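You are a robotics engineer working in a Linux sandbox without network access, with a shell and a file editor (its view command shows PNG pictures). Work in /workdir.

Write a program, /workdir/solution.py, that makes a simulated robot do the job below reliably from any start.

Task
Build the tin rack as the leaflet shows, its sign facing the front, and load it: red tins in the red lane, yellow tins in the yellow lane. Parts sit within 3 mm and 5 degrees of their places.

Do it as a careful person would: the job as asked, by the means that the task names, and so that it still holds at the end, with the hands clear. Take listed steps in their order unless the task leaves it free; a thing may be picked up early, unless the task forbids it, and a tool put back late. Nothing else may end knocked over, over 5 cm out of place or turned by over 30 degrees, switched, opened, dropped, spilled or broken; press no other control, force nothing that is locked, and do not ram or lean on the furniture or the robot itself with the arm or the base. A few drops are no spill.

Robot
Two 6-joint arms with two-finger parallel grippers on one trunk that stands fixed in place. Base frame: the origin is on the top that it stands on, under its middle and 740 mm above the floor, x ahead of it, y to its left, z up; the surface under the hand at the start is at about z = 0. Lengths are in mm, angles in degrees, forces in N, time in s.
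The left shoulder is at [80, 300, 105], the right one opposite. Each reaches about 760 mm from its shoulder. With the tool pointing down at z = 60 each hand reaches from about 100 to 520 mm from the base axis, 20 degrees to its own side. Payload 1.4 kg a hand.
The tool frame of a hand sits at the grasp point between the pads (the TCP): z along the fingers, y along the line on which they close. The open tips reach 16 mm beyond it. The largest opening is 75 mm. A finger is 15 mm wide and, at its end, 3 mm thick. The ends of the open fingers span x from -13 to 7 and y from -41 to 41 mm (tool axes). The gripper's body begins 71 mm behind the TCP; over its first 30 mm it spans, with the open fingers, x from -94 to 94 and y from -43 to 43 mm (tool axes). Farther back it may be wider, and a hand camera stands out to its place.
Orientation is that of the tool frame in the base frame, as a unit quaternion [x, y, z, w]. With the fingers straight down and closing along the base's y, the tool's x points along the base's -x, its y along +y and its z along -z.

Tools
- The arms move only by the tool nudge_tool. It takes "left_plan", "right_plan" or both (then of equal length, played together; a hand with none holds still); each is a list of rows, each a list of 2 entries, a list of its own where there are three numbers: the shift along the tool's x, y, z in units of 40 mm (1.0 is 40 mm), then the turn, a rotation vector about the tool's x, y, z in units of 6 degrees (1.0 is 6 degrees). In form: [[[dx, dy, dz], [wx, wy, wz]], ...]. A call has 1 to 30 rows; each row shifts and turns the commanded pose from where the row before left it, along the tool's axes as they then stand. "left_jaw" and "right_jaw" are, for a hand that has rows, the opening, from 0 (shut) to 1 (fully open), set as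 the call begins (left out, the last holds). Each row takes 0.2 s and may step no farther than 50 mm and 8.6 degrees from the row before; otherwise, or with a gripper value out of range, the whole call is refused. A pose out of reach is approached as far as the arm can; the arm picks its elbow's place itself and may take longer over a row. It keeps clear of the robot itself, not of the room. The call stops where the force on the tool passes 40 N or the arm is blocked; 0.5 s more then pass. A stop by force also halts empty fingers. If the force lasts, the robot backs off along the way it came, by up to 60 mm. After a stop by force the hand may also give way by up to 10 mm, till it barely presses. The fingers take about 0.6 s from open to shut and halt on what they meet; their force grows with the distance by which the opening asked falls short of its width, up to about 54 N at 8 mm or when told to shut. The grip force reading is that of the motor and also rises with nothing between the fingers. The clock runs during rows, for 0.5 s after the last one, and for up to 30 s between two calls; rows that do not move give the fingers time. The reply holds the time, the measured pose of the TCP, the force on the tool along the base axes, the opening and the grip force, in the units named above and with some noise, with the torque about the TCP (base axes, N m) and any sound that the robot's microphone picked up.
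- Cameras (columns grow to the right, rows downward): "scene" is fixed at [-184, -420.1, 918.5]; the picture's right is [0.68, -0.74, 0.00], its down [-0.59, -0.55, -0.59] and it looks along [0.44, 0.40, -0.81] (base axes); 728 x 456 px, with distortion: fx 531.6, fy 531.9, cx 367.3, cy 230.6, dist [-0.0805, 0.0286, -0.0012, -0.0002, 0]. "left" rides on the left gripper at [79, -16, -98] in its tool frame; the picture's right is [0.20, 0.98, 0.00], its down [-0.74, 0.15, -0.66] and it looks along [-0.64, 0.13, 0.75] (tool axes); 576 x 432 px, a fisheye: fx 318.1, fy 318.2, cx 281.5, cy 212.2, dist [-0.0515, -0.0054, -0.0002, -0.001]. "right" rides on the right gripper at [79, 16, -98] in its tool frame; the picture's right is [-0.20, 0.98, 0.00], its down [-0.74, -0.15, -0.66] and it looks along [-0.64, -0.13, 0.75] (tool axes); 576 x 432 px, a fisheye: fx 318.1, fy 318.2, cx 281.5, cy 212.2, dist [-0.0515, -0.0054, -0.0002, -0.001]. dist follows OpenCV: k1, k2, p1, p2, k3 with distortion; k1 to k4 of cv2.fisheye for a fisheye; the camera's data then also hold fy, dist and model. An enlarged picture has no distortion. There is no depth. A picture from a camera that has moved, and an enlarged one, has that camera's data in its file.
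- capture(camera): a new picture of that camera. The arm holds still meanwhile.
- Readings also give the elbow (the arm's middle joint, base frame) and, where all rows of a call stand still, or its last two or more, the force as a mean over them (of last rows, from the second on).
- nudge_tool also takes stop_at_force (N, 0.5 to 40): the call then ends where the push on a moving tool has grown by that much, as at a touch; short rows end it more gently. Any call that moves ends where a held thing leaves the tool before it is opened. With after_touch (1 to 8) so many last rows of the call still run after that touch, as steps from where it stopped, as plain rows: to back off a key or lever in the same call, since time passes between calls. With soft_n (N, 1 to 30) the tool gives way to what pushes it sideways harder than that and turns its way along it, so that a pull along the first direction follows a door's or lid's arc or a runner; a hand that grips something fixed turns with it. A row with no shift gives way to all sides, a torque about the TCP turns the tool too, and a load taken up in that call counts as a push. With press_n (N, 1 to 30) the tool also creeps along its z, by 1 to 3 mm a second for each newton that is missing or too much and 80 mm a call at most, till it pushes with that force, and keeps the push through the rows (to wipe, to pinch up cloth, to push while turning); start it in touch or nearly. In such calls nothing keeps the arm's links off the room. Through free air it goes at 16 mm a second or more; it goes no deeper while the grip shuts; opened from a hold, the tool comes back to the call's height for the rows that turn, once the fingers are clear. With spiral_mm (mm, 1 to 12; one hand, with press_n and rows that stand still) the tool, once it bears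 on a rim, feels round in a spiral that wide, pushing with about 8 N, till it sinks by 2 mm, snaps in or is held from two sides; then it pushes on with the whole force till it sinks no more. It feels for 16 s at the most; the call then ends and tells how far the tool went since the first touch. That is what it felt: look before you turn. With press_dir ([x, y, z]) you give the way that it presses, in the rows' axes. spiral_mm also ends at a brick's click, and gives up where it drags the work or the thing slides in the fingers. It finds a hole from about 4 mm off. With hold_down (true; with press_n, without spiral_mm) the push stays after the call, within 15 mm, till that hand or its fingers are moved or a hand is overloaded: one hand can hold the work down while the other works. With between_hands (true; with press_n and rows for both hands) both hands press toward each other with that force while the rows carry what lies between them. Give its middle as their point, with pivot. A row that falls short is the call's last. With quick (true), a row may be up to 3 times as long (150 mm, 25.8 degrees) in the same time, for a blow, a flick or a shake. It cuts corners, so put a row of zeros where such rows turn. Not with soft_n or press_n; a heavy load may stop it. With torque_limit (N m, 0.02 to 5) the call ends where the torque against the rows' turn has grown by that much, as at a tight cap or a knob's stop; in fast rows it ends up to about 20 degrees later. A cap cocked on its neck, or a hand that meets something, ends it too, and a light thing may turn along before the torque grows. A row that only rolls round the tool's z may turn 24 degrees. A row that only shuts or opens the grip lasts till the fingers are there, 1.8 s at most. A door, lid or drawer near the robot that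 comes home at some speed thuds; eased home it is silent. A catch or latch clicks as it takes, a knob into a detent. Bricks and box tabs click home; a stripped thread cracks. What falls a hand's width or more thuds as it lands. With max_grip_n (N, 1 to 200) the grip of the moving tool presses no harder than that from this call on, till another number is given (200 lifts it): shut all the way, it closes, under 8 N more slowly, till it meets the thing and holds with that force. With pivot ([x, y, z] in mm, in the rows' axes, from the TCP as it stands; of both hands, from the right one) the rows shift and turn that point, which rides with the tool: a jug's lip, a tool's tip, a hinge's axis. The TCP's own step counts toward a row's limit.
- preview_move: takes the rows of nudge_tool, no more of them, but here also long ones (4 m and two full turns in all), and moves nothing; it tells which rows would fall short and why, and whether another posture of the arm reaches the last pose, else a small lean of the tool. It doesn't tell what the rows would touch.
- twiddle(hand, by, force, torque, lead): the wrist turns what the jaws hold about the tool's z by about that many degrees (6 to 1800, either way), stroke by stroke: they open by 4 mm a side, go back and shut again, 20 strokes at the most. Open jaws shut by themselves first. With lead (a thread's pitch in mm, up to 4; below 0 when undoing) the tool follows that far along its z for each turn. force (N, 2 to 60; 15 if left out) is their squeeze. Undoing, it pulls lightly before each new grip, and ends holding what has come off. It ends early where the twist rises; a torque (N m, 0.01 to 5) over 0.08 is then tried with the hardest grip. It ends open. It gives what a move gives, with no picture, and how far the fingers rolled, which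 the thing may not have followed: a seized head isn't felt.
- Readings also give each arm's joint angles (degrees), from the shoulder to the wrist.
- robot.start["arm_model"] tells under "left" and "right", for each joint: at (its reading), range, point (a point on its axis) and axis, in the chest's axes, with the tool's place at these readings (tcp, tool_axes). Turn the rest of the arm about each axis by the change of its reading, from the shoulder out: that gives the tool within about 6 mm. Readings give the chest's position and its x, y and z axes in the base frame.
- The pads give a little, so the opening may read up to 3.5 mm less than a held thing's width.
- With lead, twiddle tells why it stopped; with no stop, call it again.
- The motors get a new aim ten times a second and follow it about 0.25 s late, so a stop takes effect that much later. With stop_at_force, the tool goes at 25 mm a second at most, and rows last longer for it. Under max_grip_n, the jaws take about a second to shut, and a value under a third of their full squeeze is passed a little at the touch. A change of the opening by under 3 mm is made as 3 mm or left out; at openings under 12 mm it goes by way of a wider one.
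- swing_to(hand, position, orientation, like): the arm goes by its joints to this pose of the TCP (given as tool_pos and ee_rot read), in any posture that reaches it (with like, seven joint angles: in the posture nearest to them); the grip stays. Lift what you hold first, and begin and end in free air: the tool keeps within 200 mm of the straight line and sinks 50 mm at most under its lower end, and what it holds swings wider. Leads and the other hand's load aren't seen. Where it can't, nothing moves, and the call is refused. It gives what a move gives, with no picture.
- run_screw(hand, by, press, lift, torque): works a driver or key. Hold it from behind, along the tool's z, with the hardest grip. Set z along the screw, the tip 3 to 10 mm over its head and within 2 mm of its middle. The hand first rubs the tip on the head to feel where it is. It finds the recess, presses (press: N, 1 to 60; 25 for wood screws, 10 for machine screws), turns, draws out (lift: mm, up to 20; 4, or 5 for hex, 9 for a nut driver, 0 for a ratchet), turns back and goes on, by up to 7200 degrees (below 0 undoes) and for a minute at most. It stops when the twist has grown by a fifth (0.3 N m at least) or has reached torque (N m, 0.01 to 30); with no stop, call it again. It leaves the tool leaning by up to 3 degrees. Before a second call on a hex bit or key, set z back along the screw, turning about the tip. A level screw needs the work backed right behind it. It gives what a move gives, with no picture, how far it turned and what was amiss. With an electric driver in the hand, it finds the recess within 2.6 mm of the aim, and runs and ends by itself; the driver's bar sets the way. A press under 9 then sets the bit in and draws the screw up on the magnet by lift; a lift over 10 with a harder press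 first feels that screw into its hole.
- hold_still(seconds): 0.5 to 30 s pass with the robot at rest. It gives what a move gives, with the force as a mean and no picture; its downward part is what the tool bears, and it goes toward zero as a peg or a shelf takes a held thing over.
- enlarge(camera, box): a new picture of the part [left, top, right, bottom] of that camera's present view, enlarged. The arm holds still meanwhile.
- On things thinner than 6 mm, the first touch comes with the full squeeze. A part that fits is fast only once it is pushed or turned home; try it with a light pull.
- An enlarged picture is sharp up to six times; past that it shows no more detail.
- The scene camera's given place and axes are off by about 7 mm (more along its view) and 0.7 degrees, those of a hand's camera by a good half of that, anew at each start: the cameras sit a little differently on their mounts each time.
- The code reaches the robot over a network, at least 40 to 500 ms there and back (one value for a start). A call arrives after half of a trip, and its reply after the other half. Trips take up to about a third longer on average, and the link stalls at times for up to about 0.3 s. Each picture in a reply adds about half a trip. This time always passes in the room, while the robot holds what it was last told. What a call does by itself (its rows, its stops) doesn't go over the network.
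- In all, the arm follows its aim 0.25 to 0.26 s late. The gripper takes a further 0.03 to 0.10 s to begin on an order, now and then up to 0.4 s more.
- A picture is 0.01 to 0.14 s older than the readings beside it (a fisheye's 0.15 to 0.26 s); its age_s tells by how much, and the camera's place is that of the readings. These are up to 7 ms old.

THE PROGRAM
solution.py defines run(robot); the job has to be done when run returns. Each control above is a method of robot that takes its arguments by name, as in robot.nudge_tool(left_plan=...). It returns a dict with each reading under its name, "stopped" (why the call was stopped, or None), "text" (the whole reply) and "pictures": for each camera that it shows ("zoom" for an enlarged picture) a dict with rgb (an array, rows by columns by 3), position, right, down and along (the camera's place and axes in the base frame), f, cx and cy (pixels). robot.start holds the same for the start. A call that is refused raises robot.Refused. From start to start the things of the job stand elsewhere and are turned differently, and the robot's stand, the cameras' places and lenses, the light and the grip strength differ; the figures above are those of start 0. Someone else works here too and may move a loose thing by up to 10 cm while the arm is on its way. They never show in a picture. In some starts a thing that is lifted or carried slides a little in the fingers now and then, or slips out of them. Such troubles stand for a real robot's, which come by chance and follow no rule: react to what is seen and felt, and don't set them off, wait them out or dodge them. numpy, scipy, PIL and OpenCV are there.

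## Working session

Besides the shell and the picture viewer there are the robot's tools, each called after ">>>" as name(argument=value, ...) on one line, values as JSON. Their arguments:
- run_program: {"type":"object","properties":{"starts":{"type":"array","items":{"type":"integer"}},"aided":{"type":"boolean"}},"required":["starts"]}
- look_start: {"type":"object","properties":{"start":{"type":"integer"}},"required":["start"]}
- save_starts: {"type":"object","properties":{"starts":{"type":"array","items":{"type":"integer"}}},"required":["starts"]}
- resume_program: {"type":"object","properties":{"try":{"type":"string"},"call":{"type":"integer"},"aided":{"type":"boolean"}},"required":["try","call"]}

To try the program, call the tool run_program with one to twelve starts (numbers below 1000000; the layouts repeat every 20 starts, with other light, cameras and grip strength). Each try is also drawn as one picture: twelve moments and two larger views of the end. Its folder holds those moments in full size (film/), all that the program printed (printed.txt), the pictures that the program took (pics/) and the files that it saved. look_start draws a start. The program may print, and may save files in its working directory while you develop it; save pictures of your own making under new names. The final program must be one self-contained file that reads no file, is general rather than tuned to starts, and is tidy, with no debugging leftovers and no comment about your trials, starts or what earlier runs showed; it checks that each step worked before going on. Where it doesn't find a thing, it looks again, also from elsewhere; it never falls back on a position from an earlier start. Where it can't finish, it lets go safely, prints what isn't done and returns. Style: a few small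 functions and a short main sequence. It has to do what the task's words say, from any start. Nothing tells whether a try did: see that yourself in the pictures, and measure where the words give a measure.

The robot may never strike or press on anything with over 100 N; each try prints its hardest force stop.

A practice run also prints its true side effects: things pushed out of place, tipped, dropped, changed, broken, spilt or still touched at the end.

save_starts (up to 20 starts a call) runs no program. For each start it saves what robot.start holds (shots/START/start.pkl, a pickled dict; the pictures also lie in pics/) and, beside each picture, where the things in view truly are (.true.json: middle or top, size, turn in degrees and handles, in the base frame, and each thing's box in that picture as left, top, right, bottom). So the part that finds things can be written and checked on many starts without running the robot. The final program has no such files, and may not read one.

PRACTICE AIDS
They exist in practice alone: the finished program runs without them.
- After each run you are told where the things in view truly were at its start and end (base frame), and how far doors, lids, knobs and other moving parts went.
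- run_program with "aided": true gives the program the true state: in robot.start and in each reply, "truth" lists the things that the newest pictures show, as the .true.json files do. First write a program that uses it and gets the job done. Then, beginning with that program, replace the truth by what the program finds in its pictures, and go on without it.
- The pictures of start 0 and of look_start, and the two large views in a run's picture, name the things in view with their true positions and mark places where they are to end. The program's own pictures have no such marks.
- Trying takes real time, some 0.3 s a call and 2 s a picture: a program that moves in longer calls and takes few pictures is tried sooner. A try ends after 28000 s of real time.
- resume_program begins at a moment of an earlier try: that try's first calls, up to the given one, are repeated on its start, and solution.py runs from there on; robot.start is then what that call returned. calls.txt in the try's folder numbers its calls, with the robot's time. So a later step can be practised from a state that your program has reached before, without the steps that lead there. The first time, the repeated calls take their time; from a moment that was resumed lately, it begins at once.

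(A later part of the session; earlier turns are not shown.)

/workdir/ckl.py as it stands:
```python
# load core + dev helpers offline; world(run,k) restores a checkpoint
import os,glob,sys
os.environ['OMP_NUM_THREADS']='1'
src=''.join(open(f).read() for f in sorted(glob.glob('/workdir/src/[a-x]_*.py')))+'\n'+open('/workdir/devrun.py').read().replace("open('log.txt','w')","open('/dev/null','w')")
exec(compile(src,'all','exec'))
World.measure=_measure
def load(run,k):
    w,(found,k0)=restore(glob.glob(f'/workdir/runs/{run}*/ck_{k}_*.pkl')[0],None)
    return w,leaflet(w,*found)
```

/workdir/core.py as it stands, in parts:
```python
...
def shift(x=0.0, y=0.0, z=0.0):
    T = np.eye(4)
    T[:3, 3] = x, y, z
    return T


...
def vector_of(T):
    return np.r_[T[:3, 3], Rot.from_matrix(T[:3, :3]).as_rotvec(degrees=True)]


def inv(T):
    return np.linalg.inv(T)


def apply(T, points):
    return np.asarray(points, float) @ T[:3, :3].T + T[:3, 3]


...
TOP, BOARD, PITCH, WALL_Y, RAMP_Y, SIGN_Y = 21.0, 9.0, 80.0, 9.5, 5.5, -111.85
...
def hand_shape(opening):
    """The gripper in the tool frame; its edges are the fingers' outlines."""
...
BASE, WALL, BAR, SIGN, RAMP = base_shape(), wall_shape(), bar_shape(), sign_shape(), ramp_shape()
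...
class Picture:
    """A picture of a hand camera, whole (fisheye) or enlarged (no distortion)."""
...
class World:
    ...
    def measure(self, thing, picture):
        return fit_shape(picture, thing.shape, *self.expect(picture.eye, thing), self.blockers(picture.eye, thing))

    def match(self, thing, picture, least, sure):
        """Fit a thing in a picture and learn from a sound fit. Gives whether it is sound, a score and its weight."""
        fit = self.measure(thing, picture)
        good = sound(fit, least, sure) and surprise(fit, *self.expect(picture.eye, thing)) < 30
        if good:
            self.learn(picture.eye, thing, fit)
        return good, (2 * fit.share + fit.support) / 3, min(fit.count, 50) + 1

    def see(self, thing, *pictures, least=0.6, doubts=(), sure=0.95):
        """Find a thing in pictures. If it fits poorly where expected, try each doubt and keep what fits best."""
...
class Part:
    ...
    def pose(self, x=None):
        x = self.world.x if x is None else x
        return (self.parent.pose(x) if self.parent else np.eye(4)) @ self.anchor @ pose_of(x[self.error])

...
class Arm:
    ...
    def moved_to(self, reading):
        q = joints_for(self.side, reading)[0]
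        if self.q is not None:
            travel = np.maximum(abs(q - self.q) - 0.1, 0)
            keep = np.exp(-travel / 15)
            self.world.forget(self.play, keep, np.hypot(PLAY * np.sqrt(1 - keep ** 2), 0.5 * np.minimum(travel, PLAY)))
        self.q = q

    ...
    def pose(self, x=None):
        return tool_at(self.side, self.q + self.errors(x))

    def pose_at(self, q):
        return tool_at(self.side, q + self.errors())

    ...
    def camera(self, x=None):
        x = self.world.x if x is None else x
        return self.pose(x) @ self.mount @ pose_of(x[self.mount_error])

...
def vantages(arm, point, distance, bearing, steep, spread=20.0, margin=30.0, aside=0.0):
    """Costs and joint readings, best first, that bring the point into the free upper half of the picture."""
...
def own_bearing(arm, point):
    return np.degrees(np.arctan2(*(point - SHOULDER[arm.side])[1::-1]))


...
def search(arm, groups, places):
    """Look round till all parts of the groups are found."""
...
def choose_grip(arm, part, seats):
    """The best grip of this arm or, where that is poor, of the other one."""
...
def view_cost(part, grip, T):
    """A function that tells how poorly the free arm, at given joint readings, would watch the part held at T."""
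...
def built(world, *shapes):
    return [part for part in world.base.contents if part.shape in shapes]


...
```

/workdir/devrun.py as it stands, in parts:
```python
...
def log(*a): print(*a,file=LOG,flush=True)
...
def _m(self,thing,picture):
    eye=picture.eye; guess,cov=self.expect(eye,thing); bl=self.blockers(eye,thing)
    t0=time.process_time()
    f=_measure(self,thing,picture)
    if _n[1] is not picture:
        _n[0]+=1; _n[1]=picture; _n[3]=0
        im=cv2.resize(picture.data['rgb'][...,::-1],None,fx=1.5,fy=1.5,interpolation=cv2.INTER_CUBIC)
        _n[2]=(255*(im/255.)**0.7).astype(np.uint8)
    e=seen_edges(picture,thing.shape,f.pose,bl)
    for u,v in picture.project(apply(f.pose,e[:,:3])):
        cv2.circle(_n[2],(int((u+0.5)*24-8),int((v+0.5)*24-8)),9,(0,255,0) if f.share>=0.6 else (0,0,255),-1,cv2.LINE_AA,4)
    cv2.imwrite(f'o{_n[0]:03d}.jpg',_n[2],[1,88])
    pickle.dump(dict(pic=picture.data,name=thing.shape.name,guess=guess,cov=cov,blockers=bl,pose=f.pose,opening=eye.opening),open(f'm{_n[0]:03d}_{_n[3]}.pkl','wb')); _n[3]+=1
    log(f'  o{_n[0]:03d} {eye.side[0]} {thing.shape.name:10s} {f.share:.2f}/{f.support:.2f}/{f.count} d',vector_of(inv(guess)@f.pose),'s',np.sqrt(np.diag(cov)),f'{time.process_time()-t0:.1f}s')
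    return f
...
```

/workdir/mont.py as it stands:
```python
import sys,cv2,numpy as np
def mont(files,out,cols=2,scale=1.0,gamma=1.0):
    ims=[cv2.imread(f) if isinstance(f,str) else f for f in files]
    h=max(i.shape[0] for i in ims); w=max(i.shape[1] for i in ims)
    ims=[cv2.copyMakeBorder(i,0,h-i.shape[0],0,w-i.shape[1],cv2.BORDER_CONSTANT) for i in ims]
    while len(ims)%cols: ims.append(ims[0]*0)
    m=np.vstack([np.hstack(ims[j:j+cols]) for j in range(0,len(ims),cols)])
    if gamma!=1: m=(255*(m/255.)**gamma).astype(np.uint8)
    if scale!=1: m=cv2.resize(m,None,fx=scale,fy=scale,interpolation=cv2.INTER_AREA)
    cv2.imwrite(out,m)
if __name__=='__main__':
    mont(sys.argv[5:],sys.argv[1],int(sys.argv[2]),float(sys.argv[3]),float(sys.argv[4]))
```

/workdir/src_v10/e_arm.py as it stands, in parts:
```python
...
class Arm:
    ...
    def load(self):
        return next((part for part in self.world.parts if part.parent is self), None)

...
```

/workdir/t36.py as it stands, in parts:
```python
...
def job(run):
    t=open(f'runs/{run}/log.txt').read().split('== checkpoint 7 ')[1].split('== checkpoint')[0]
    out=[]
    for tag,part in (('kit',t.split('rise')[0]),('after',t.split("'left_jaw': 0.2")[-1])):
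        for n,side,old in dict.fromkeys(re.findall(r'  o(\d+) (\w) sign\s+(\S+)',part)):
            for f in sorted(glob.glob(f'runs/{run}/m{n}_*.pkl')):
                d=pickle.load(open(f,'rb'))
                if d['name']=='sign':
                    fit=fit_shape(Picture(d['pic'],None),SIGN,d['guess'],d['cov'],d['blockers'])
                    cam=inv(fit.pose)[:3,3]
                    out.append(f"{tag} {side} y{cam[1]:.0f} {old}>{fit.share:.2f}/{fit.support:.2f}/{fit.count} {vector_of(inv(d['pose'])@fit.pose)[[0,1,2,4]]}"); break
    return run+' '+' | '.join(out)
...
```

```bash
cd /workdir && sed -n '/== checkpoint 1 /,/== checkpoint 2 /p' runs/052_start139/log.txt | sed 's/ s \[.*//; s/  */ /g' | cut -c1-150 > /tmp/a.txt; grep -n "entry\|MISHAP" /tmp/a.txt | cut -c1-20 | tr '\n' ' '; echo; n=$(grep -n "^entry" /tmp/a.txt | head -1 | cut -d: -f1); sed -n "$((n-22)),$((n+12))p" /tmp/a.txt; echo ...; n=$(grep -n "MISHAP" /tmp/a.txt | head -1 | cut -d: -f1); sed -n "$((n-6)),$((n+24))p" /tmp/a.txt
```

```text
65:entry (0, 0) [-1. 93:entry (1.5, 1.2)  117:entry (-1.5, -1. 147:entry (1.5, -1.2 181:entry (-1.5, 1.2 211:entry (3.0, 2.4) 243:entry (-3.0, -2. 263:entry (3.0, -2.4 287:entry (-3.0, 2.4 302:MISHAP the ramp  326:entry (0, 0) [ 0 
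 o087 r ramp 0.99/0.35/77 d [-0.1 0.16 0.14 -0.05 0.17 -0.31]
#153 258s r 5 p [349.3 96. 55.2] f [ 2. 3. -0.] q [52 54 41 77 98 53] g 33.3 
hover 1.02 [-0.04 0.93 -1.36 0.8 0.09 0.25]
#154 259s r 5 p [348.3 96.1 55. ] f [ 4. 5. -1.] q [53 53 43 76 98 53] g 33.3 
hover 1.05 [ 0.13 -0.24 0.84 -0.65 -0.19 -0.21]
#155 261s r 5 p [347.4 95.7 57.9] f [ 3. 4. -0.] q [52 53 42 77 97 53] g 33.3 
hover 1.86 [ 0.01 0.1 -0.43 0.49 0.39 0.31]
#156 263s r 5 p [349.3 96.9 58.1] f [3. 5. 1.] q [52 53 42 76 98 53] g 33.3 
hover 1.75 [ 0.04 0.14 -0.55 0.18 -0.04 -0.24]
 o088 l base 0.97/0.89/512 d [ 0. 0.12 0.02 -0.03 -0.02 0.02]
 o089 r base 1.00/0.91/304 d [ 1.29 1.38 0.31 0.15 -0.05 -0.42]
 o090 l ramp 0.82/0.74/160 d [-1.13 0. -0.03 -0.1 -0.49 -0. ]
 o091 r ramp 0.99/0.90/74 d [-0.11 -0.03 0.03 -0.05 0.04 0.01]
change 2.99
#159 266s r 5 p [352.8 94.6 56.5] f [3. 4. 0.] q [52 54 41 77 97 53] g 33.3 
hover 1.68 [-0.17 0.37 -0.48 0.1 0.05 0.13]
#160 268s r 5 p [350.9 93.9 58.5] f [ 1. 3. -1.] q [52 53 42 77 98 53] g 33.3 
hover 1.07 [ 0.07 -0.17 0.04 0.19 -0.3 -0.08]
#161 270s r 5 p [349.9 95.3 56. ] f [ 3. 5. -0.] q [52 53 42 76 97 53] g 33.3 
hover 1.64 [ 0.12 -0.05 0.42 -0.28 0.11 -0.05]
#162 272s r 5 p [350.2 94.2 55. ] f [3. 4. 0.] q [52 53 43 76 97 53] g 33.3 
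hover 1.81 [ 0.03 -0.37 1.25 -0.82 0.15 0.39]
entry (0, 0) [-1.04 -0.63 3.63 -0.07 0.15 0.41] lean 0.0
#163 273s r 5 p [353.3 94.5 51.6] f [0. 2. 1.] q [52 52 45 74 97 53] g 33.3 
lag 5.3 5.3 0.4
#164 275s r 2 p [353.1 94.9 51. ] f [2. 2. 3.] q [52 52 45 74 97 54] g 33.3 
lag 4.7 7.5 3.0
#165 276s r 2 p [353.2 94.8 50.8] f [-1. 0. 2.] q [52 52 45 74 97 54] g 33.3 
lag 4.5 10.2 2.2
#166 277s r 2 p [353.2 94.9 50.5] f [-3. -4. 2.] q [52 52 45 74 97 54] g 33.3 
lag 4.2 12.8 1.3
felt [ 2.1 0.63 4.05 0.53 -0.18 -0.69] 4.4
 o092 l base 0.99/0.94/510 d [ 0. 0.07 -0.07 -0.01 0.01 -0. ]
 o093 r base 1.00/1.00/256 d [ 0.17 -0.03 -1.42 -0.03 -0.14 0.02]
 o094 l ramp 0.72/0.52/159 d [ 0.44 0.1 -0.13 -0.01 -0.04 0.02]
...
felt [-1.8 3.39 3.5 0.56 -0.28 -0.09] 4.0
 o156 l base 0.99/0.92/479 d [ 0.03 0.03 -0.09 -0.01 -0. 0.01]
 o157 r base 1.00/0.41/261 d [ 0.17 -0.21 -1.52 -0.06 -0.16 0.03]
 o158 l ramp 0.94/0.75/159 d [ 0.37 0.07 -0.04 0.01 0.1 0.01]
 o159 r ramp 1.00/1.00/75 d [-0.16 -0. 0.03 -0. 0. -0. ]
seen [-1.23 3.39 5.21 0.65 -0.15 -0.12] 5.6
MISHAP the ramp doesn't go in
== checkpoint 1m1 call 263 real 943 {'nudg': 482, 'prev': 49, 'capt': 198, 'enla': 97}
#264 404s r 4 p [349.9 97. 82. ] f [-3. -4. -3.] q [52 57 30 85 97 54] g 33.3 
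home? True [-1.61 1.91 36.13 0.54 0.03 -0.24] 2.8 36.3
watch 2.86 [ 13.12 -16.83 110.69 74.31 -33.01 -48.1 ]
#266 407s l 5 {'left_jaw': 1.0} p [280.2 285.8 169. ] f [-0. 1. 0.] q [-13 -17 111 74 57 -48] g 75.1 
#268 408s r 2 p [351.8 96.4 76.7] f [3. 5. 1.] q [52 56 32 84 97 53] g 33.3 
 o160 l base 0.94/0.81/573 d [-0.56 -0.41 -0.31 -0.07 0. -0.07]
 o161 r base 0.99/0.98/323 d [ 1.11 0.12 0.43 0.08 -0.1 -0. ]
 o162 l ramp 0.88/0.75/168 d [-0.38 -0.02 0.13 0.01 -0.06 -0.02]
 o163 r ramp 0.99/0.90/74 d [ 0.02 0. -0.05 0. 0. -0. ]
#271 411s r 5 p [352.2 94.1 56.9] f [ 4. 5. -0.] q [52 54 40 78 97 53] g 33.3 
hover 0.9 [-0.03 0.51 -0.9 0.53 -0.15 0.06]
#272 413s r 5 p [351. 94.6 57.3] f [2. 3. 1.] q [52 54 40 78 97 53] g 33.3 
hover 0.81 [ 0.09 0.58 -1.12 0.76 -0.06 0.16]
#273 415s r 5 p [350.7 93.7 55.4] f [ 0. 1. -1.] q [52 54 42 77 97 53] g 33.3 
hover 1.26 [-0.04 0.04 0.33 -0.1 0.19 -0.07]
#274 417s r 5 p [351.6 94.3 58. ] f [2. 4. 1.] q [52 54 41 77 97 53] g 33.3 
hover 0.59 [ 0.03 0. -0.21 0.09 -0.1 0.13]
 o164 l base 0.96/0.84/529 d [-0.03 0.03 0.07 -0.01 -0.02 -0.01]
 o165 r base 1.00/0.98/273 d [-0.31 -0.01 0.19 -0.04 0.08 -0.05]
 o166 l ramp 0.92/0.76/169 d [ 0.13 -0. -0.03 0.02 -0.15 -0.01]
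 o167 r ramp 0.99/0.90/74 d [-0.14 -0.01 0. -0. 0.06 0. ]
change 0.85
entry (0, 0) [ 0.39 -0.45 6.47 -0.17 -0.2 0.21] lean -0.0
```

```bash
cd /workdir && cat > t40.py <<'E'
import glob,re,numpy as np
for f in sorted(glob.glob('runs/04[69]*/log.txt')+glob.glob('runs/05[12]*/log.txt')):
    k=None; seq={}
    for l in open(f):
        m=re.match(r'== checkpoint (\d+)',l)
        if m: k=int(m[1])
        m=re.match(r'entry \((.*?)\) \[(.*?)\]',l)
        if m: seq.setdefault(k,[]).append([m[1].replace(' ',''),np.array(m[2].split(),float),None])
        m=re.match(r'(felt|seen) \[(.*?)\] (\S+)',l)
        if m: seq[k][-1][2]=np.r_[np.array(m[2].split(),float),float(m[3])]
    for k,s in seq.items():
        if len(s)>1 and len(s)<9:
            print(f[5:8],f[14:17].strip('/l'),k,' | '.join(f'{o} {r[0]:.1f},{r[1]:.1f} yaw{r[5]:.1f} h{r[6]:.0f}' for o,e,r in s if r is not None))
E
python3 t40.py | sort -k3,3n | cut -c1-230; python3 mont.py v/m.png 2 0.9 1.0 runs/052_start155/o173.jpg runs/052_start155/o184.jpg
```

```text
046 96 0 0,0 3.5,1.2 yaw-0.3 h6 | 1.5,1.2 4.2,2.7 yaw-0.2 h6 | -1.5,-1.2 0.2,-0.3 yaw-0.3 h0
049 115 0 0,0 2.4,1.4 yaw-0.3 h5 | 1.5,1.2 0.7,0.1 yaw-0.3 h0
049 116 0 0,0 2.7,1.7 yaw-0.2 h6 | 1.5,1.2 3.7,1.5 yaw-0.2 h6 | -1.5,-1.2 0.7,-0.2 yaw-0.1 h1
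052 139 0 0,0 4.2,0.9 yaw-0.2 h5 | 1.5,1.2 4.5,2.4 yaw-0.4 h6 | -1.5,-1.2 -0.7,-0.3 yaw-0.2 h-1
052 143 0 0,0 3.3,1.1 yaw-0.2 h6 | 1.5,1.2 2.9,1.6 yaw-0.1 h6 | -1.5,-1.2 0.4,0.2 yaw-0.1 h-0
049 118 1 0,0 -0.9,-1.4 yaw-0.2 h6 | 1.5,1.2 0.9,0.3 yaw-0.4 h0
051 137 1 0,0 -1.4,0.7 yaw-0.1 h6 | 1.5,1.2 0.7,-0.4 yaw-0.1 h-0
051 133 4 0,0 -2.2,-0.5 yaw-0.1 h9 | 1.5,1.2 -0.1,-0.1 yaw-0.2 h0
052 144 4 0,0 7.3,0.5 yaw-0.6 h14 | 1.5,1.2 -0.1,0.0 yaw-0.1 h4 | -1.5,-1.2 -0.9,-0.5 yaw0.0 h2
046 110 5 0,0 1.3,0.5 yaw-0.2 h14 | 1.5,1.2 2.2,0.9 yaw-0.1 h14 | -1.5,-1.2 0.9,-0.6 yaw-0.2 h0
046 114 5 0,0 2.9,3.2 yaw-0.0 h13 | 1.5,1.2 2.6,2.7 yaw-0.2 h13 | -1.5,-1.2 -0.9,0.2 yaw-0.1 h3
049 118 5 0,0 2.5,1.2 yaw-0.3 h15 | 1.5,1.2 1.9,0.0 yaw-0.2 h1
049 127 5 0,0 2.7,0.4 yaw-0.4 h10 | 1.5,1.2 -0.7,1.0 yaw-0.0 h13 | -1.5,-1.2 0.2,-0.6 yaw-0.1 h11 | 1.5,-1.2 3.7,-0.9 yaw-0.3 h27 | -1.5,1.2 0.6,0.8 yaw-0.3 h2
051 126 5 0,0 3.8,-0.0 yaw-0.3 h11 | 1.5,1.2 0.4,0.5 yaw-0.1 h-0
051 130 5 0,0 0.9,0.4 yaw-0.2 h15 | 1.5,1.2 2.1,1.1 yaw-0.2 h14 | -1.5,-1.2 0.2,-0.3 yaw-0.2 h1
051 133 5 0,0 -3.0,0.0 yaw-0.2 h12 | 1.5,1.2 2.3,0.7 yaw-0.4 h15 | -1.5,-1.2 1.6,0.4 yaw-0.2 h2
051 134 5 0,0 3.7,0.8 yaw-0.3 h16 | 1.5,1.2 2.6,0.6 yaw-0.4 h14 | -1.5,-1.2 0.6,-0.3 yaw-0.3 h2
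051 137 5 0,0 4.7,1.4 yaw-0.6 h15 | 1.5,1.2 3.4,2.7 yaw-0.2 h26 | -1.5,-1.2 -0.1,0.1 yaw-0.2 h2
052 145 5 0,0 -2.2,-0.7 yaw-0.0 h14 | 1.5,1.2 2.4,0.8 yaw-0.1 h15 | -1.5,-1.2 2.3,-0.1 yaw-0.5 h11 | 1.5,-1.2 1.8,0.5 yaw-0.2 h15 | -1.5,1.2 0.8,0.3 yaw-0.4 h-0
052 148 5 0,0 0.3,0.9 yaw-0.3 h15 | 1.5,1.2 1.7,0.7 yaw-0.2 h14 | -1.5,-1.2 1.9,-0.8 yaw-0.8 h10 | 1.5,-1.2 7.9,-0.8 yaw-0.6 h26 | -1.5,1.2 -0.3,-0.1 yaw-0.3 h-1
052 155 5 0,0 3.0,1.5 yaw-0.4 h10 | 1.5,1.2 3.8,1.4 yaw-0.6 h19 | -1.5,-1.2 1.2,-0.9 yaw-0.2 h1
051 128 6 0,0 2.1,-0.2 yaw-0.5 h13 | 1.5,1.2 3.1,0.3 yaw-0.3 h13 | -1.5,-1.2 -3.5,0.2 yaw-0.3 h-1
052 148 6 0,0 1.9,0.6 yaw-0.6 h16 | 1.5,1.2 0.8,-0.3 yaw-0.4 h-0
046 114 7 0,0 5.5,-0.7 yaw-0.3 h20 | 1.5,1.2 6.2,1.7 yaw-0.3 h18 | -1.5,-1.2 2.2,-2.0 yaw-0.5 h19 | 1.5,-1.2 6.1,-2.4 yaw-0.4 h19 | -1.5,1.2 -0.4,-0.2 yaw-0.4 h-0
046 95 7 0,0 4.2,-1.2 yaw-0.2 h19 | 1.5,1.2 -0.7,0.0 yaw-0.2 h-1
049 115 7 0,0 4.2,-1.0 yaw-0.3 h20 | 1.5,1.2 1.9,-1.3 yaw-0.3 h0
049 119 7 0,0 5.6,0.5 yaw-0.1 h28 | 0,0 0.1,-0.1 yaw-0.2 h0
049 124 7 0,0 4.3,-0.9 yaw-0.6 h20 | 1.5,1.2 0.4,-0.2 yaw-0.1 h0
051 125 7 0,0 5.1,-1.2 yaw-0.5 h20 | 1.5,1.2 -0.7,1.4 yaw-0.2 h-1 | 0,0 0.7,0.9 yaw-0.0 h1 | 0,0 -0.4,0.2 yaw-0.1 h1
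051 126 7 0,0 5.3,-0.3 yaw-0.2 h21 | 1.5,1.2 0.8,0.1 yaw0.0 h-0
051 128 7 0,0 5.8,-0.3 yaw-0.3 h21 | 1.5,1.2 4.8,1.6 yaw-0.2 h21 | -1.5,-1.2 -0.7,0.4 yaw-0.1 h-0
051 135 7 0,0 5.2,0.6 yaw-0.2 h23 | 1.5,1.2 0.4,1.4 yaw-0.3 h2 | 0,0 -0.7,0.6 yaw0.1 h-0
051 136 7 0,0 5.2,-0.8 yaw-0.5 h21 | 1.5,1.2 0.2,0.5 yaw0.2 h1
051 137 7 0,0 4.4,-0.3 yaw-0.3 h21 | 1.5,1.2 6.2,0.9 yaw-0.3 h21 | -1.5,-1.2 -0.6,0.2 yaw0.1 h0
052 140 7 0,0 4.6,-1.4 yaw-0.5 h20 | 1.5,1.2 0.3,0.2 yaw-0.1 h-0
052 148 7 0,0 0.9,0.3 yaw-0.1 h0 | 0,0 -0.0,0.2 yaw-0.0 h-0
052 171 7 0,0 4.1,-0.7 yaw-0.0 h21 | 1.5,1.2 6.8,0.8 yaw-0.2 h20 | -1.5,-1.2 4.2,-1.1 yaw-0.0 h21 | 1.5,-1.2 6.3,-1.7 yaw-0.3 h21 | -1.5,1.2 -0.1,0.0 yaw-0.1 h2
046 99 8 0,0 -5.9,7.7 yaw-0.6 h40 | 0,0 -1.1,2.8 yaw-0.6 h-1
046 92 10 0,0 -2.5,11.5 yaw-0.6 h29 | 1.5,1.2 0.3,12.2 yaw-0.8 h29 | -1.5,-1.2 -0.3,1.6 yaw-0.5 h-5
052 143 10 0,0 -3.3,12.4 yaw-0.9 h26 | 1.5,1.2 4.6,16.3 yaw-0.8 h34 | -1.5,-1.2 -4.9,-0.3 yaw-0.5 h4
```

View /workdir/v/m.png

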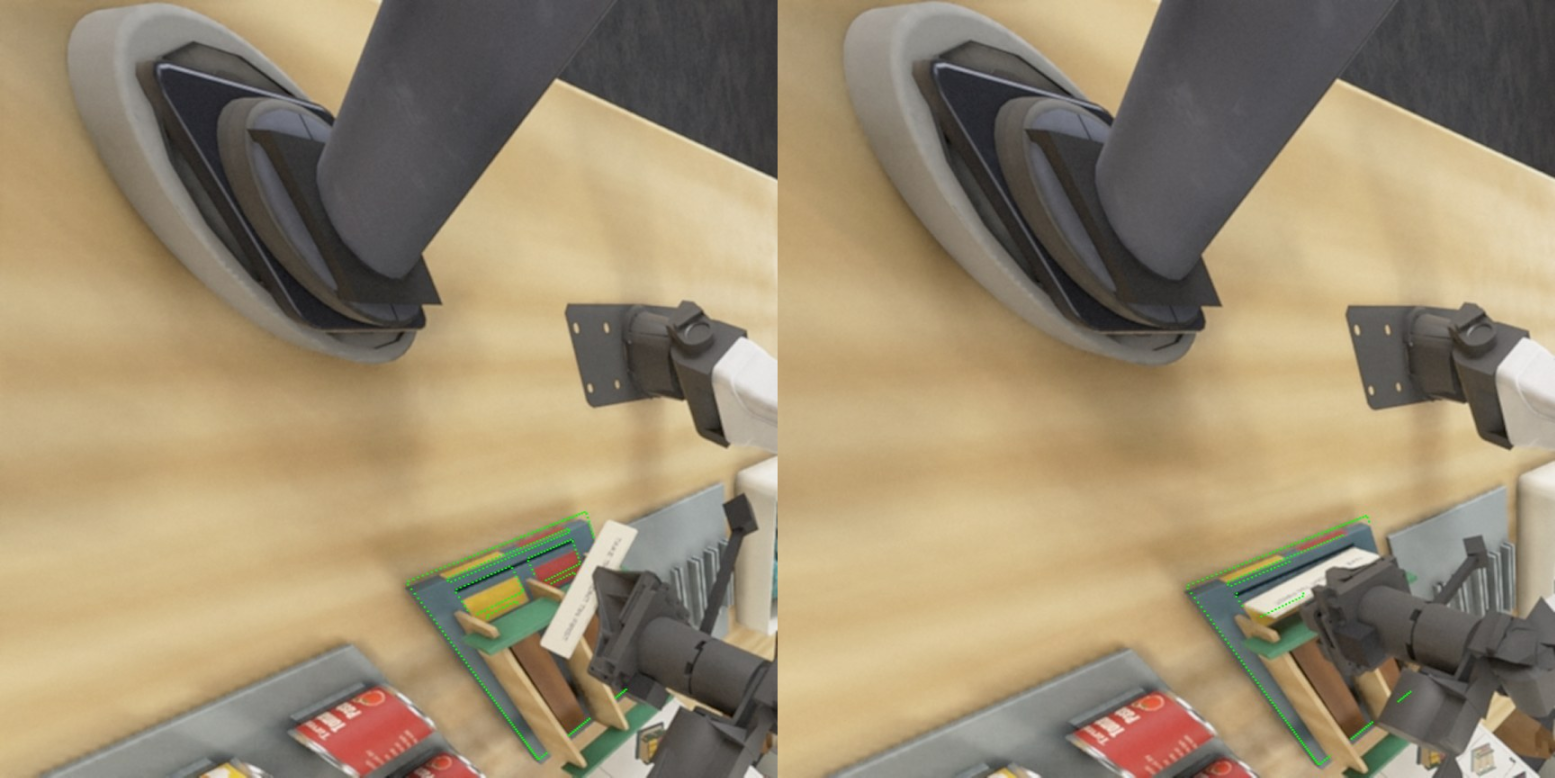

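```bash
cd /workdir && sed -n '333,340p' runs/052_start155/calls.txt | cut -c1-200; cat > t41.py <<'E'
import pickle,glob,numpy as np
np.set_printoptions(precision=1,suppress=True)
m=pickle.load(open('runs/052_start155/m173_0.pkl','rb'));p=m['pic']
print({k:(v if k!='rgb' else v.shape) for k,v in p.items()}); print(m['guess'], np.sqrt(np.diag(m['cov'])))
E
python3 t41.py; ls runs/052_start155/pics | sed -n '1,3p'; grep -n "def snap" -A 16 src/e_arm.py
```

```text
333 471.4 s preview_move
334 474.7 s nudge_tool
335 474.9 s enlarge
336 475.8 s capture
337 477.3 s preview_move
338 479.4 s nudge_tool
339 479.5 s enlarge
340 480.1 s capture
{'position': array([   9.5, -183.1,  434.7]), 'right': array([-0.1,  0.5,  0.9]), 'down': array([ 0.6, -0.7,  0.4]), 'along': array([ 0.8,  0.5, -0.2]), 'f': 268.1, 'cx': 574.7, 'cy': 574.7, 'age_s': 0.198, 'rgb': (576, 576, 3)}
[[  -0.5   -0.1    0.9 -293.1]
 [   0.7    0.6    0.4 -166.1]
 [  -0.5    0.8   -0.2  468.4]
 [   0.     0.     0.     1. ]] [2.1 3.  3.5 0.4 0.3 0.3]
000_left.json
000_left.png
000_right.json
164:    def snap(self, points=None):
165-        """A picture; given points, one enlarged round them."""
166-        robot = self.world.robot
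167-        if points is None:
168-            picture = Picture(robot.capture(camera=self.side)["pictures"][self.side], self)
169-        else:
170-            size = np.array(self.lens.image.shape[1::-1])
171-            uv = np.clip(self.lens.project(apply(inv(self.camera()), points)), 0, size)
172-            half = np.clip(np.ptp(uv, axis=0).max() / 2 + 10, 45, 170)
173-            middle = np.clip((uv.min(0) + uv.max(0)) / 2, half, size - half)
174-            box = np.r_[middle - half, middle + half].tolist()
175-            picture = Picture(robot.enlarge(camera=self.side, box=box)["pictures"]["zoom"], self)
176-        self.moved_to(picture.pose @ inv(self.mount))
177-        return picture
178-
179-
180-def friction_at(q):
```

```bash
cd /workdir && cat > t42.py <<'E'
exec(open('ckl.py').read())
import re
for d in sorted(glob.glob('runs/05[12]_*')+glob.glob('runs/049_*')):
    run=d[5:]; L=open(d+'/log.txt').read()
    if '== checkpoint 7 ' not in L or run=='049_start116': continue
    seg=L[L.index('== checkpoint 7 '):]
    m=re.search(r'o(\d+) r base (\S+) d \[(.*?)\]',seg); wt=re.search(r'watch (\S+)',seg)[1]
    rec=pickle.load(open(f'{d}/m{m[1]}_0.pkl','rb'))
    out=[]
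    for first_walls in (0,1):
        w,steps=load(run,7)
        pic=Picture(rec['pic'],w.right); w.right.moved_to(pic.pose@inv(w.right.mount))
        # put the left arm where it was when the picture was taken
        q=re.findall(r'l \d+ .*?q \[(.*?)\]',seg[:m.start()])[-1]; q=np.array(q.split(),float)
        w.left.q=np.array([q[0],q[1],q[2],q[3],q[4]-90,-q[5]]); w.left.shape=hand_shape(2)
        g=inv(w.right.camera())@w.base.pose(); s=''
        if first_walls:
            for mark in built(w,WALL):
                f=w.measure(mark,pic); s+=f' {f.share:.2f}/{f.support:.2f}'+('+' if w.see(mark,pic,least=0.7,sure=0.85) else '-')
        f=w.measure(w.base,pic); ok=w.see(w.base,pic)
        M=inv(w.right.camera())@w.base.pose()
        out.append((M,f'{f.share:.2f}/{f.support:.2f}{"+" if ok else "-"}',s))
    T=shift(0,SIGN_Y,TOP)
    print(run,'watch',wt,'base',out[0][1],'| walls',out[1][2],'base',out[1][1],'diff at slot',vector_of(inv(out[0][0]@T)@out[1][0]@T)[:3].round(1),flush=True)
E
python3 t42.py
```

```text
Traceback (most recent call last):
  File "/workdir/t42.py", line 8, in <module>
    rec=pickle.load(open(f'{d}/m{m[1]}_0.pkl','rb'))
                                 ~^^^
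TypeError: 'NoneType' object is not subscriptable
```

```bash
cd /workdir && sed -i "s/r base (\\\\S+) d/r base +(\\\\S+) d/" t42.py && grep -n "re.search" t42.py && python3 t42.py
```

```text
7:    m=re.search(r'o(\d+) r base +(\S+) d \[(.*?)\]',seg); wt=re.search(r'watch (\S+)',seg)[1]
049_start115 watch 8.33 base 0.65/0.56+ | walls  0.11/0.06- 0.71/0.24- 0.98/0.76+ base 0.74/0.11- diff at slot [1.3 8.1 3.5]
049_start118 watch 5.63 base 0.86/0.67+ | walls  0.68/0.11- 0.88/0.74+ 0.97/0.81+ base 0.87/0.63+ diff at slot [0.5 0.1 0. ]
049_start119 watch 5.56 base 0.96/0.37+ | walls  0.66/0.23- 0.81/0.62+ 0.99/0.93+ base 0.99/0.95+ diff at slot [-0.6  0.2 -0.5]
049_start120 watch 5.66 base 0.94/0.54+ | walls  0.61/0.18- 0.87/0.71+ 0.98/0.91+ base 0.91/0.49+ diff at slot [-0.4  0.  -0.5]
049_start121 watch 3.94 base 0.99/0.94+ | walls  0.43/0.19- 0.89/0.75+ 0.99/0.92+ base 0.99/0.94+ diff at slot [-0.  0.  0.]
049_start122 watch 6.4 base 0.87/0.79+ | walls  0.87/0.52+ 0.87/0.56+ 0.98/0.86+ base 0.87/0.79+ diff at slot [-0.1 -0.1 -0.3]
049_start123 watch 4.14 base 0.86/0.71+ | walls  0.63/0.45- 0.93/0.88+ 0.98/0.85+ base 0.86/0.71+ diff at slot [-0. -0. -0.]
049_start124 watch 8.29 base 0.94/0.84+ | walls  0.44/0.11- 0.96/0.81+ 0.79/0.03- base 0.94/0.84+ diff at slot [-0.  0.  0.]
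049_start127 watch 7.57 base 0.96/0.90+ | walls  0.80/0.30+ 0.69/0.04- 0.96/0.67+ base 0.95/0.86+ diff at slot [-0.3 -0.2 -0.6]
049_start131 watch 5.82 base 0.95/0.79+ | walls  0.78/0.42+ 0.84/0.58+ 0.99/0.99+ base 0.95/0.79+ diff at slot [ 0. -0.  0.]
049_start151 watch 5.51 base 0.96/0.85+ | walls  0.79/0.30+ 0.85/0.61+ 0.98/0.91+ base 0.96/0.85+ diff at slot [-0. -0. -0.]
051_start125 watch 5.58 base 0.81/0.57+ | walls  0.85/0.42+ 0.85/0.56+ 0.96/0.73+ base 0.81/0.57+ diff at slot [-0. -0.  0.]
051_start126 watch 6.42 base 0.95/0.61+ | walls  0.59/0.15- 0.89/0.72+ 1.00/1.00+ base 0.95/0.52+ diff at slot [ 0.1 -0.2  0.2]
051_start128 watch 4.99 base 0.85/0.43+ | walls  0.65/0.12- 0.82/0.65+ 0.97/0.91+ base 0.89/0.40+ diff at slot [-0.5 -0.3 -0.4]
051_start129 watch 5.52 base 0.91/0.60+ | walls  0.66/0.17- 0.89/0.79+ 0.97/0.70+ base 0.95/0.86+ diff at slot [-0.1 -0.2  0. ]
051_start130 watch 7.1 base 0.80/0.44+ | walls  0.75/0.26- 0.97/0.78+ 0.98/0.85+ base 0.83/0.61+ diff at slot [ 0.2  0.2 -0.5]
051_start132 watch 6.01 base 0.99/0.86+ | walls  0.66/0.17- 0.89/0.75+ 1.00/1.00+ base 0.99/0.93+ diff at slot [-0.7  0.  -0.3]
051_start133 watch 11.97 base 0.96/0.85+ | walls  0.78/0.37+ 0.91/0.31+ 0.72/0.24- base 0.57/0.05- diff at slot [ 2.   0.7 -2.3]
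051_start134 watch 5.58 base 0.92/0.82+ | walls  0.75/0.27- 0.85/0.57+ 0.99/0.84+ base 0.92/0.83+ diff at slot [-0.2  0.1 -0.4]
051_start135 watch 8.52 base 0.66/0.43+ | walls  0.04/0.01- 0.71/0.39+ 0.95/0.65+ base 0.79/0.14- diff at slot [-6.3 -2.9  4.8]
051_start136 watch 5.15 base 0.96/0.32+ | walls  0.64/0.10- 0.78/0.59+ 0.98/0.80+ base 0.99/0.96+ diff at slot [-0.7  0.4 -0.8]
051_start137 watch 6.03 base 0.94/0.41+ | walls  0.62/0.15- 0.86/0.72+ 0.99/0.97+ base 0.96/0.92+ diff at slot [-0.7  0.3 -0.4]
051_start138 watch 5.58 base 0.95/0.46+ | walls  0.67/0.14- 0.90/0.77+ 0.97/0.87+ base 0.94/0.49+ diff at slot [ 0.3 -0.2  0.4]
052_start139 watch 4.66 base 0.99/0.94+ | walls  0.57/0.09- 0.90/0.66+ 0.98/0.86+ base 0.98/0.92+ diff at slot [-0.  -0.   0.1]
052_start140 watch 6.36 base 0.90/0.58+ | walls  0.68/0.15- 0.84/0.64+ 0.98/0.89+ base 0.93/0.83+ diff at slot [-0.6 -0.1 -0.6]
052_start141 watch 5.34 base 1.00/1.00+ | walls  0.57/0.31- 0.89/0.84+ 0.99/0.93+ base 1.00/1.00+ diff at slot [ 0.  0. -0.]
052_start142 watch 6.49 base 0.97/0.45+ | walls  0.65/0.20- 0.89/0.73+ 0.98/0.93+ base 0.99/0.94+ diff at slot [-0.2  0.1 -0.3]
052_start143 watch 5.43 base 0.97/0.87+ | walls  0.63/0.25- 0.94/0.85+ 0.98/0.85+ base 0.99/0.93+ diff at slot [-0.   0.1 -0.4]
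052_start144 watch 7.51 base 0.84/0.61+ | walls  0.70/0.17- 0.97/0.82+ 0.99/0.82+ base 0.80/0.58+ diff at slot [ 0.  -0.   0.1]
052_start145 watch 6.8 base 1.00/0.98+ | walls  0.84/0.22- 0.87/0.59+ 0.99/0.92+ base 1.00/0.98+ diff at slot [ 0. -0. -0.]
052_start146 watch 6.65 base 0.93/0.59+ | walls  0.62/0.14- 0.87/0.68+ 0.99/0.96+ base 0.94/0.54+ diff at slot [-0.5  0.2 -0.8]
052_start147 watch 6.91 base 0.95/0.85+ | walls  0.87/0.29+ 0.86/0.62+ 0.96/0.86+ base 0.94/0.85+ diff at slot [-0.  0. -0.]
052_start148 watch 4.93 base 0.92/0.81+ | walls  0.42/0.12- 0.98/0.90+ 1.00/1.00+ base 0.92/0.81+ diff at slot [-0. -0.  0.]
052_start155 watch 8.23 base 0.64/0.51+ | walls  0.09/0.04- 0.70/0.26- 0.91/0.81+ base 0.44/0.19- diff at slot [ 2.2 15.6  6.4]
052_start171 watch 8.39 base 0.82/0.52+ | walls  0.68/0.20- 0.93/0.74+ 0.98/0.91+ base 0.81/0.52+ diff at slot [ 0.  -0.1  0.1]
```

```bash
cd /workdir && cat > t43.py <<'E'
import pickle,glob,re,numpy as np
rows=[]
for d in sorted(glob.glob('runs/05[12]_*')):
    L=open(d+'/log.txt').read()
    for k in range(8):
        seg=L[L.index(f'== checkpoint {k} '):]; seg=seg[re.search(r'\nwatch',seg).start():]
        e='l' if k<2 else 'r'
        for m in re.finditer(r'o(\d+) . base +(\S+)/(\S+)/\d+ d \[(.*?)\]',seg):
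            rec=pickle.load(open(f'{d}/m{m[1]}_0.pkl','rb'))
            if rec['pic']['rgb'].shape[0]==rec['pic']['rgb'].shape[1] or 'dist' not in rec['pic']: break
        t=rec['guess'][:3,3]+45*rec['guess'][:3,2]; r=np.linalg.norm(t); th=np.arccos(t[2]/r); f=rec['pic']['f']
        rows.append((np.degrees(th),r,f,f/np.cos(th)**1.5/r,float(m[2]),k,d[5:],t[0]/t[2],t[1]/t[2],rec['pic']['cx'],rec['pic']['cy']))
rows.sort(key=lambda r:r[3])
for r in rows[:22]+rows[30::20]: print('off %.0f dist %.0f f %.0f px/mm %.2f share %.2f step %d %s x %.2f y %.2f c %.0f %.0f'%r)
E
python3 t43.py
```

```text
off 33 dist 544 f 268 px/mm 0.64 share 0.64 step 7 052_start155 x -0.55 y -0.32 c 575 575
off 33 dist 531 f 270 px/mm 0.66 share 0.80 step 7 051_start135 x -0.54 y -0.34 c 578 578
off 31 dist 497 f 266 px/mm 0.67 share 0.98 step 6 051_start135 x 0.48 y -0.36 c 6 570
off 27 dist 374 f 222 px/mm 0.71 share 0.96 step 7 051_start133 x 0.39 y -0.34 c 100 476
off 27 dist 376 f 224 px/mm 0.71 share 0.83 step 7 052_start171 x 0.39 y -0.34 c 95 481
off 32 dist 382 f 249 px/mm 0.83 share 0.98 step 0 051_start130 x -0.51 y -0.35 c 533 533
off 31 dist 376 f 246 px/mm 0.83 share 0.97 step 0 052_start155 x -0.51 y -0.34 c 528 528
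off 32 dist 379 f 247 px/mm 0.83 share 0.97 step 0 051_start133 x -0.51 y -0.36 c 530 530
off 32 dist 383 f 250 px/mm 0.84 share 0.91 step 0 051_start136 x -0.52 y -0.35 c 536 536
off 31 dist 376 f 248 px/mm 0.84 share 0.89 step 0 052_start141 x -0.52 y -0.32 c 532 532
off 32 dist 372 f 246 px/mm 0.84 share 0.94 step 1 052_start148 x -0.50 y -0.36 c 526 526
off 32 dist 381 f 249 px/mm 0.84 share 0.98 step 1 051_start136 x -0.52 y -0.36 c 534 534
off 32 dist 372 f 247 px/mm 0.85 share 0.96 step 1 052_start141 x -0.52 y -0.34 c 530 530
off 29 dist 468 f 384 px/mm 1.00 share 0.96 step 7 051_start138 x 0.42 y -0.36 c -7 513
off 31 dist 496 f 412 px/mm 1.05 share 0.99 step 5 051_start135 x 0.48 y -0.37 c -34 545
off 31 dist 497 f 422 px/mm 1.07 share 0.96 step 4 051_start135 x 0.48 y -0.36 c -44 557
off 26 dist 449 f 454 px/mm 1.19 share 0.90 step 7 052_start140 x -0.36 y -0.33 c 510 506
off 21 dist 432 f 474 px/mm 1.22 share 0.92 step 7 051_start134 x 0.16 y -0.35 c 145 484
off 31 dist 378 f 363 px/mm 1.22 share 0.94 step 1 051_start128 x -0.50 y -0.35 c 571 495
off 20 dist 364 f 404 px/mm 1.23 share 0.83 step 5 052_start171 x -0.13 y -0.35 c 382 422
off 20 dist 370 f 417 px/mm 1.24 share 0.83 step 5 051_start125 x -0.11 y -0.35 c 375 427
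off 19 dist 374 f 427 px/mm 1.24 share 0.83 step 5 051_start134 x 0.04 y -0.34 c 257 420
off 33 dist 388 f 377 px/mm 1.26 share 0.97 step 1 052_start143 x -0.54 y -0.36 c 585 512
off 22 dist 427 f 503 px/mm 1.31 share 0.99 step 7 052_start139 x 0.17 y -0.36 c 118 514
off 18 dist 396 f 497 px/mm 1.35 share 1.00 step 3 051_start136 x 0.03 y -0.33 c 245 470
off 20 dist 403 f 520 px/mm 1.41 share 0.97 step 5 052_start142 x 0.10 y -0.35 c 192 498
off 22 dist 420 f 552 px/mm 1.47 share 0.95 step 5 051_start138 x 0.15 y -0.37 c 192 520
off 21 dist 436 f 595 px/mm 1.51 share 0.98 step 4 051_start129 x 0.15 y -0.35 c 196 549
off 19 dist 343 f 482 px/mm 1.53 share 1.00 step 1 051_start135 x -0.07 y -0.34 c 429 488
off 21 dist 407 f 578 px/mm 1.58 share 1.00 step 6 052_start145 x 0.15 y -0.35 c 183 540
off 20 dist 365 f 559 px/mm 1.68 share 0.95 step 0 052_start140 x -0.08 y -0.35 c 451 547
```

```bash
cd /workdir && cat > t44.py <<'E'
exec(open('ckl.py').read())
for run in ('052_start155','051_start133','052_start171','052_start147','052_start144','049_start124','051_start128'):
    w,steps=load(run,7); step=steps[7]; part=step.part; w.troubles=0
    grip=choose_grip(step.arm,part,step.seats)
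    eye, base = grip.arm.other, w.base.pose()
    T = shift(z=grip.seat.depth / 2) @ base @ grip.seat.pose
    point, cost = apply(base, (0, 0, 45)), view_cost(part, grip, T)
    print(run,'stay',round(cost(eye.q),2))
    for distance, aside in ((390, 10), (420, 28), (480, 28),(420,10),(480,10)):
        views = list(vantages(eye, point, distance, own_bearing(eye, point), 45, 55, 40, aside))
        o=sorted([(cost(q) + extra / 10, q) for extra, q in views[::len(views) // 70 + 1]],key=first)
        s=''
        for c,q in o[:3]:
            cam=eye.pose_at(q)@eye.mount; t=apply(inv(cam),point); r=np.linalg.norm(t); sg=(inv(T)@cam)[:3,3]
            s+=f' | {c:.2f} off {np.degrees(np.arccos(t[2]/r)):.0f} d {r:.0f} cam {sg.round()}'
        print('  ',distance,aside,len(views),s,flush=True)
E
python3 t44.py
```

```text
052_start155 stay 2.71
   390 10 28  | 2.15 off 19 d 408 cam [288. -61. 259.] | 2.18 off 21 d 406 cam [266. -58. 284.] | 2.27 off 19 d 407 cam [323. -47. 220.]
   420 28 37  | 2.24 off 25 d 401 cam [308. -48. 230.] | 2.30 off 19 d 408 cam [281. -56. 273.] | 2.43 off 26 d 475 cam [ 247. -130.  354.]
   480 28 42  | 2.11 off 33 d 533 cam [ 225. -180.  413.] | 2.29 off 20 d 406 cam [238. -98. 283.] | 2.42 off 29 d 435 cam [299. -64. 292.]
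   420 10 28  | 2.23 off 19 d 404 cam [319. -55. 212.] | 2.24 off 20 d 401 cam [308. -48. 230.] | 2.38 off 19 d 408 cam [281. -56. 273.]
   480 10 31  | 2.07 off 21 d 403 cam [308. -65. 219.] | 2.39 off 19 d 406 cam [238. -98. 283.] | 2.47 off 19 d 412 cam [285. -85. 252.]
051_start133 stay 2.94
   390 10 10  | 2.88 off 20 d 372 cam [288. -33. 215.] | 3.01 off 20 d 375 cam [324.  46. 205.] | 3.07 off 19 d 358 cam [319.  75. 187.]
   420 28 24  | 2.67 off 27 d 367 cam [256. -12. 261.] | 2.82 off 29 d 456 cam [397.  26. 235.] | 2.91 off 19 d 381 cam [296.   6. 244.]
   480 28 22  | 2.48 off 28 d 372 cam [294. -25. 212.] | 2.70 off 22 d 395 cam [294. -16. 259.] | 2.76 off 24 d 378 cam [323.   5. 193.]
   420 10 15  | 2.80 off 20 d 408 cam [318.  12. 264.] | 2.91 off 19 d 381 cam [296.   6. 244.] | 2.95 off 20 d 404 cam [349.  40. 219.]
   480 10 15  | 2.59 off 20 d 372 cam [294. -25. 212.] | 3.34 off 20 d 353 cam [315.  91. 187.] | 3.43 off 19 d 355 cam [310.  90. 200.]
052_start171 stay 2.55
   390 10 68  | 2.26 off 19 d 375 cam [275. -79. 199.] | 2.31 off 19 d 388 cam [303. -39. 218.] | 2.53 off 21 d 423 cam [354. -19. 220.]
   420 28 79  | 2.47 off 29 d 456 cam [382. -29. 235.] | 2.57 off 26 d 404 cam [336.  -7. 219.] | 2.80 off 19 d 381 cam [279. -35. 244.]
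   480 28 61  | 2.13 off 28 d 372 cam [272. -64. 212.] | 2.39 off 24 d 378 cam [305. -39. 193.] | 2.48 off 26 d 462 cam [384. -24. 246.]
   420 10 71  | 2.84 off 19 d 386 cam [335.  25. 200.] | 2.88 off 20 d 404 cam [329.  43. 253.] | 3.10 off 20 d 388 cam [308.  17. 245.]
   480 10 52  | 2.40 off 20 d 378 cam [305. -39. 193.] | 2.46 off 20 d 372 cam [272. -64. 212.] | 2.57 off 20 d 357 cam [287. -22. 193.]
052_start147 stay 2.08
   390 10 127  | 2.14 off 19 d 408 cam [288. -61. 259.] | 2.42 off 19 d 375 cam [297. -43. 199.] | 2.47 off 20 d 394 cam [292. -17. 260.]
   420 28 130  | 2.24 off 25 d 401 cam [308. -48. 229.] | 2.40 off 26 d 475 cam [ 248. -130.  354.] | 2.58 off 20 d 418 cam [344.  -8. 233.]
   480 28 85  | 2.27 off 20 d 406 cam [239. -98. 282.] | 2.60 off 23 d 412 cam [285. -85. 252.] | 2.60 off 31 d 364 cam [195. -79. 269.]
   420 10 122  | 2.25 off 20 d 401 cam [308. -48. 229.] | 2.39 off 19 d 408 cam [281. -56. 273.] | 2.55 off 19 d 445 cam [ 240. -140.  306.]
   480 10 83  | 2.47 off 19 d 412 cam [285. -85. 252.] | 2.54 off 21 d 435 cam [299. -64. 292.] | 2.64 off 20 d 455 cam [ 220. -158.  321.]
052_start144 stay 2.29
   390 10 114  | 2.02 off 19 d 407 cam [313. -66. 220.] | 2.14 off 19 d 408 cam [277. -78. 259.] | 2.31 off 19 d 375 cam [287. -60. 199.]
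   420 28 113  | 2.19 off 25 d 401 cam [298. -66. 229.] | 2.46 off 27 d 378 cam [205. -95. 269.] | 2.65 off 29 d 456 cam [390.  -3. 235.]
   480 28 84  | 2.28 off 28 d 372 cam [283. -46. 212.] | 2.32 off 33 d 533 cam [ 208. -193.  413.] | 2.38 off 25 d 467 cam [354. -29. 298.]
   420 10 113  | 2.74 off 20 d 404 cam [343.  15. 219.] | 2.81 off 20 d 378 cam [205. -95. 269.] | 2.87 off 20 d 408 cam [310. -11. 265.]
   480 10 73  | 1.92 off 21 d 403 cam [297. -83. 219.] | 2.56 off 19 d 412 cam [ 273. -101.  252.] | 2.58 off 20 d 378 cam [314. -18. 193.]
049_start124 stay 2.26
   390 10 80  | 2.15 off 19 d 408 cam [277. -78. 259.] | 2.47 off 19 d 388 cam [312. -19. 218.] | 2.47 off 19 d 399 cam [ 223. -148.  234.]
   420 28 79  | 2.22 off 25 d 401 cam [298. -66. 230.] | 2.47 off 27 d 378 cam [205. -95. 270.] | 2.48 off 30 d 441 cam [308. -51. 299.]
   480 28 72  | 2.29 off 28 d 372 cam [283. -46. 212.] | 2.33 off 33 d 533 cam [ 207. -193.  413.] | 2.39 off 25 d 467 cam [354. -29. 298.]
   420 10 74  | 1.93 off 19 d 404 cam [309. -74. 212.] | 2.72 off 20 d 404 cam [343.  15. 219.] | 2.77 off 19 d 435 cam [374.  20. 232.]
   480 10 62  | 1.92 off 21 d 403 cam [297. -84. 219.] | 2.56 off 20 d 372 cam [283. -46. 212.] | 2.57 off 20 d 378 cam [314. -18. 193.]
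051_start128 stay 2.43
   390 10 57  | 1.71 off 19 d 429 cam [ 300. -121.  229.] | 1.71 off 20 d 444 cam [ 323. -117.  230.] | 1.81 off 21 d 414 cam [300. -93. 227.]
   420 28 71  | 1.61 off 19 d 462 cam [ 274. -184.  254.] | 1.75 off 33 d 446 cam [ 323. -109.  243.] | 1.86 off 22 d 431 cam [ 289. -120.  249.]
   480 28 57  | 1.66 off 19 d 474 cam [ 309. -160.  264.] | 1.87 off 22 d 509 cam [ 273. -177.  346.] | 1.91 off 26 d 543 cam [ 280. -194.  379.]
   420 10 70  | 1.61 off 19 d 462 cam [ 274. -184.  254.] | 1.70 off 19 d 464 cam [ 297. -159.  258.] | 1.70 off 19 d 463 cam [ 323. -139.  244.]
   480 10 52  | 1.66 off 19 d 474 cam [ 309. -160.  264.] | 1.89 off 21 d 454 cam [ 248. -142.  311.] | 1.89 off 20 d 432 cam [ 247. -112.  304.]
```

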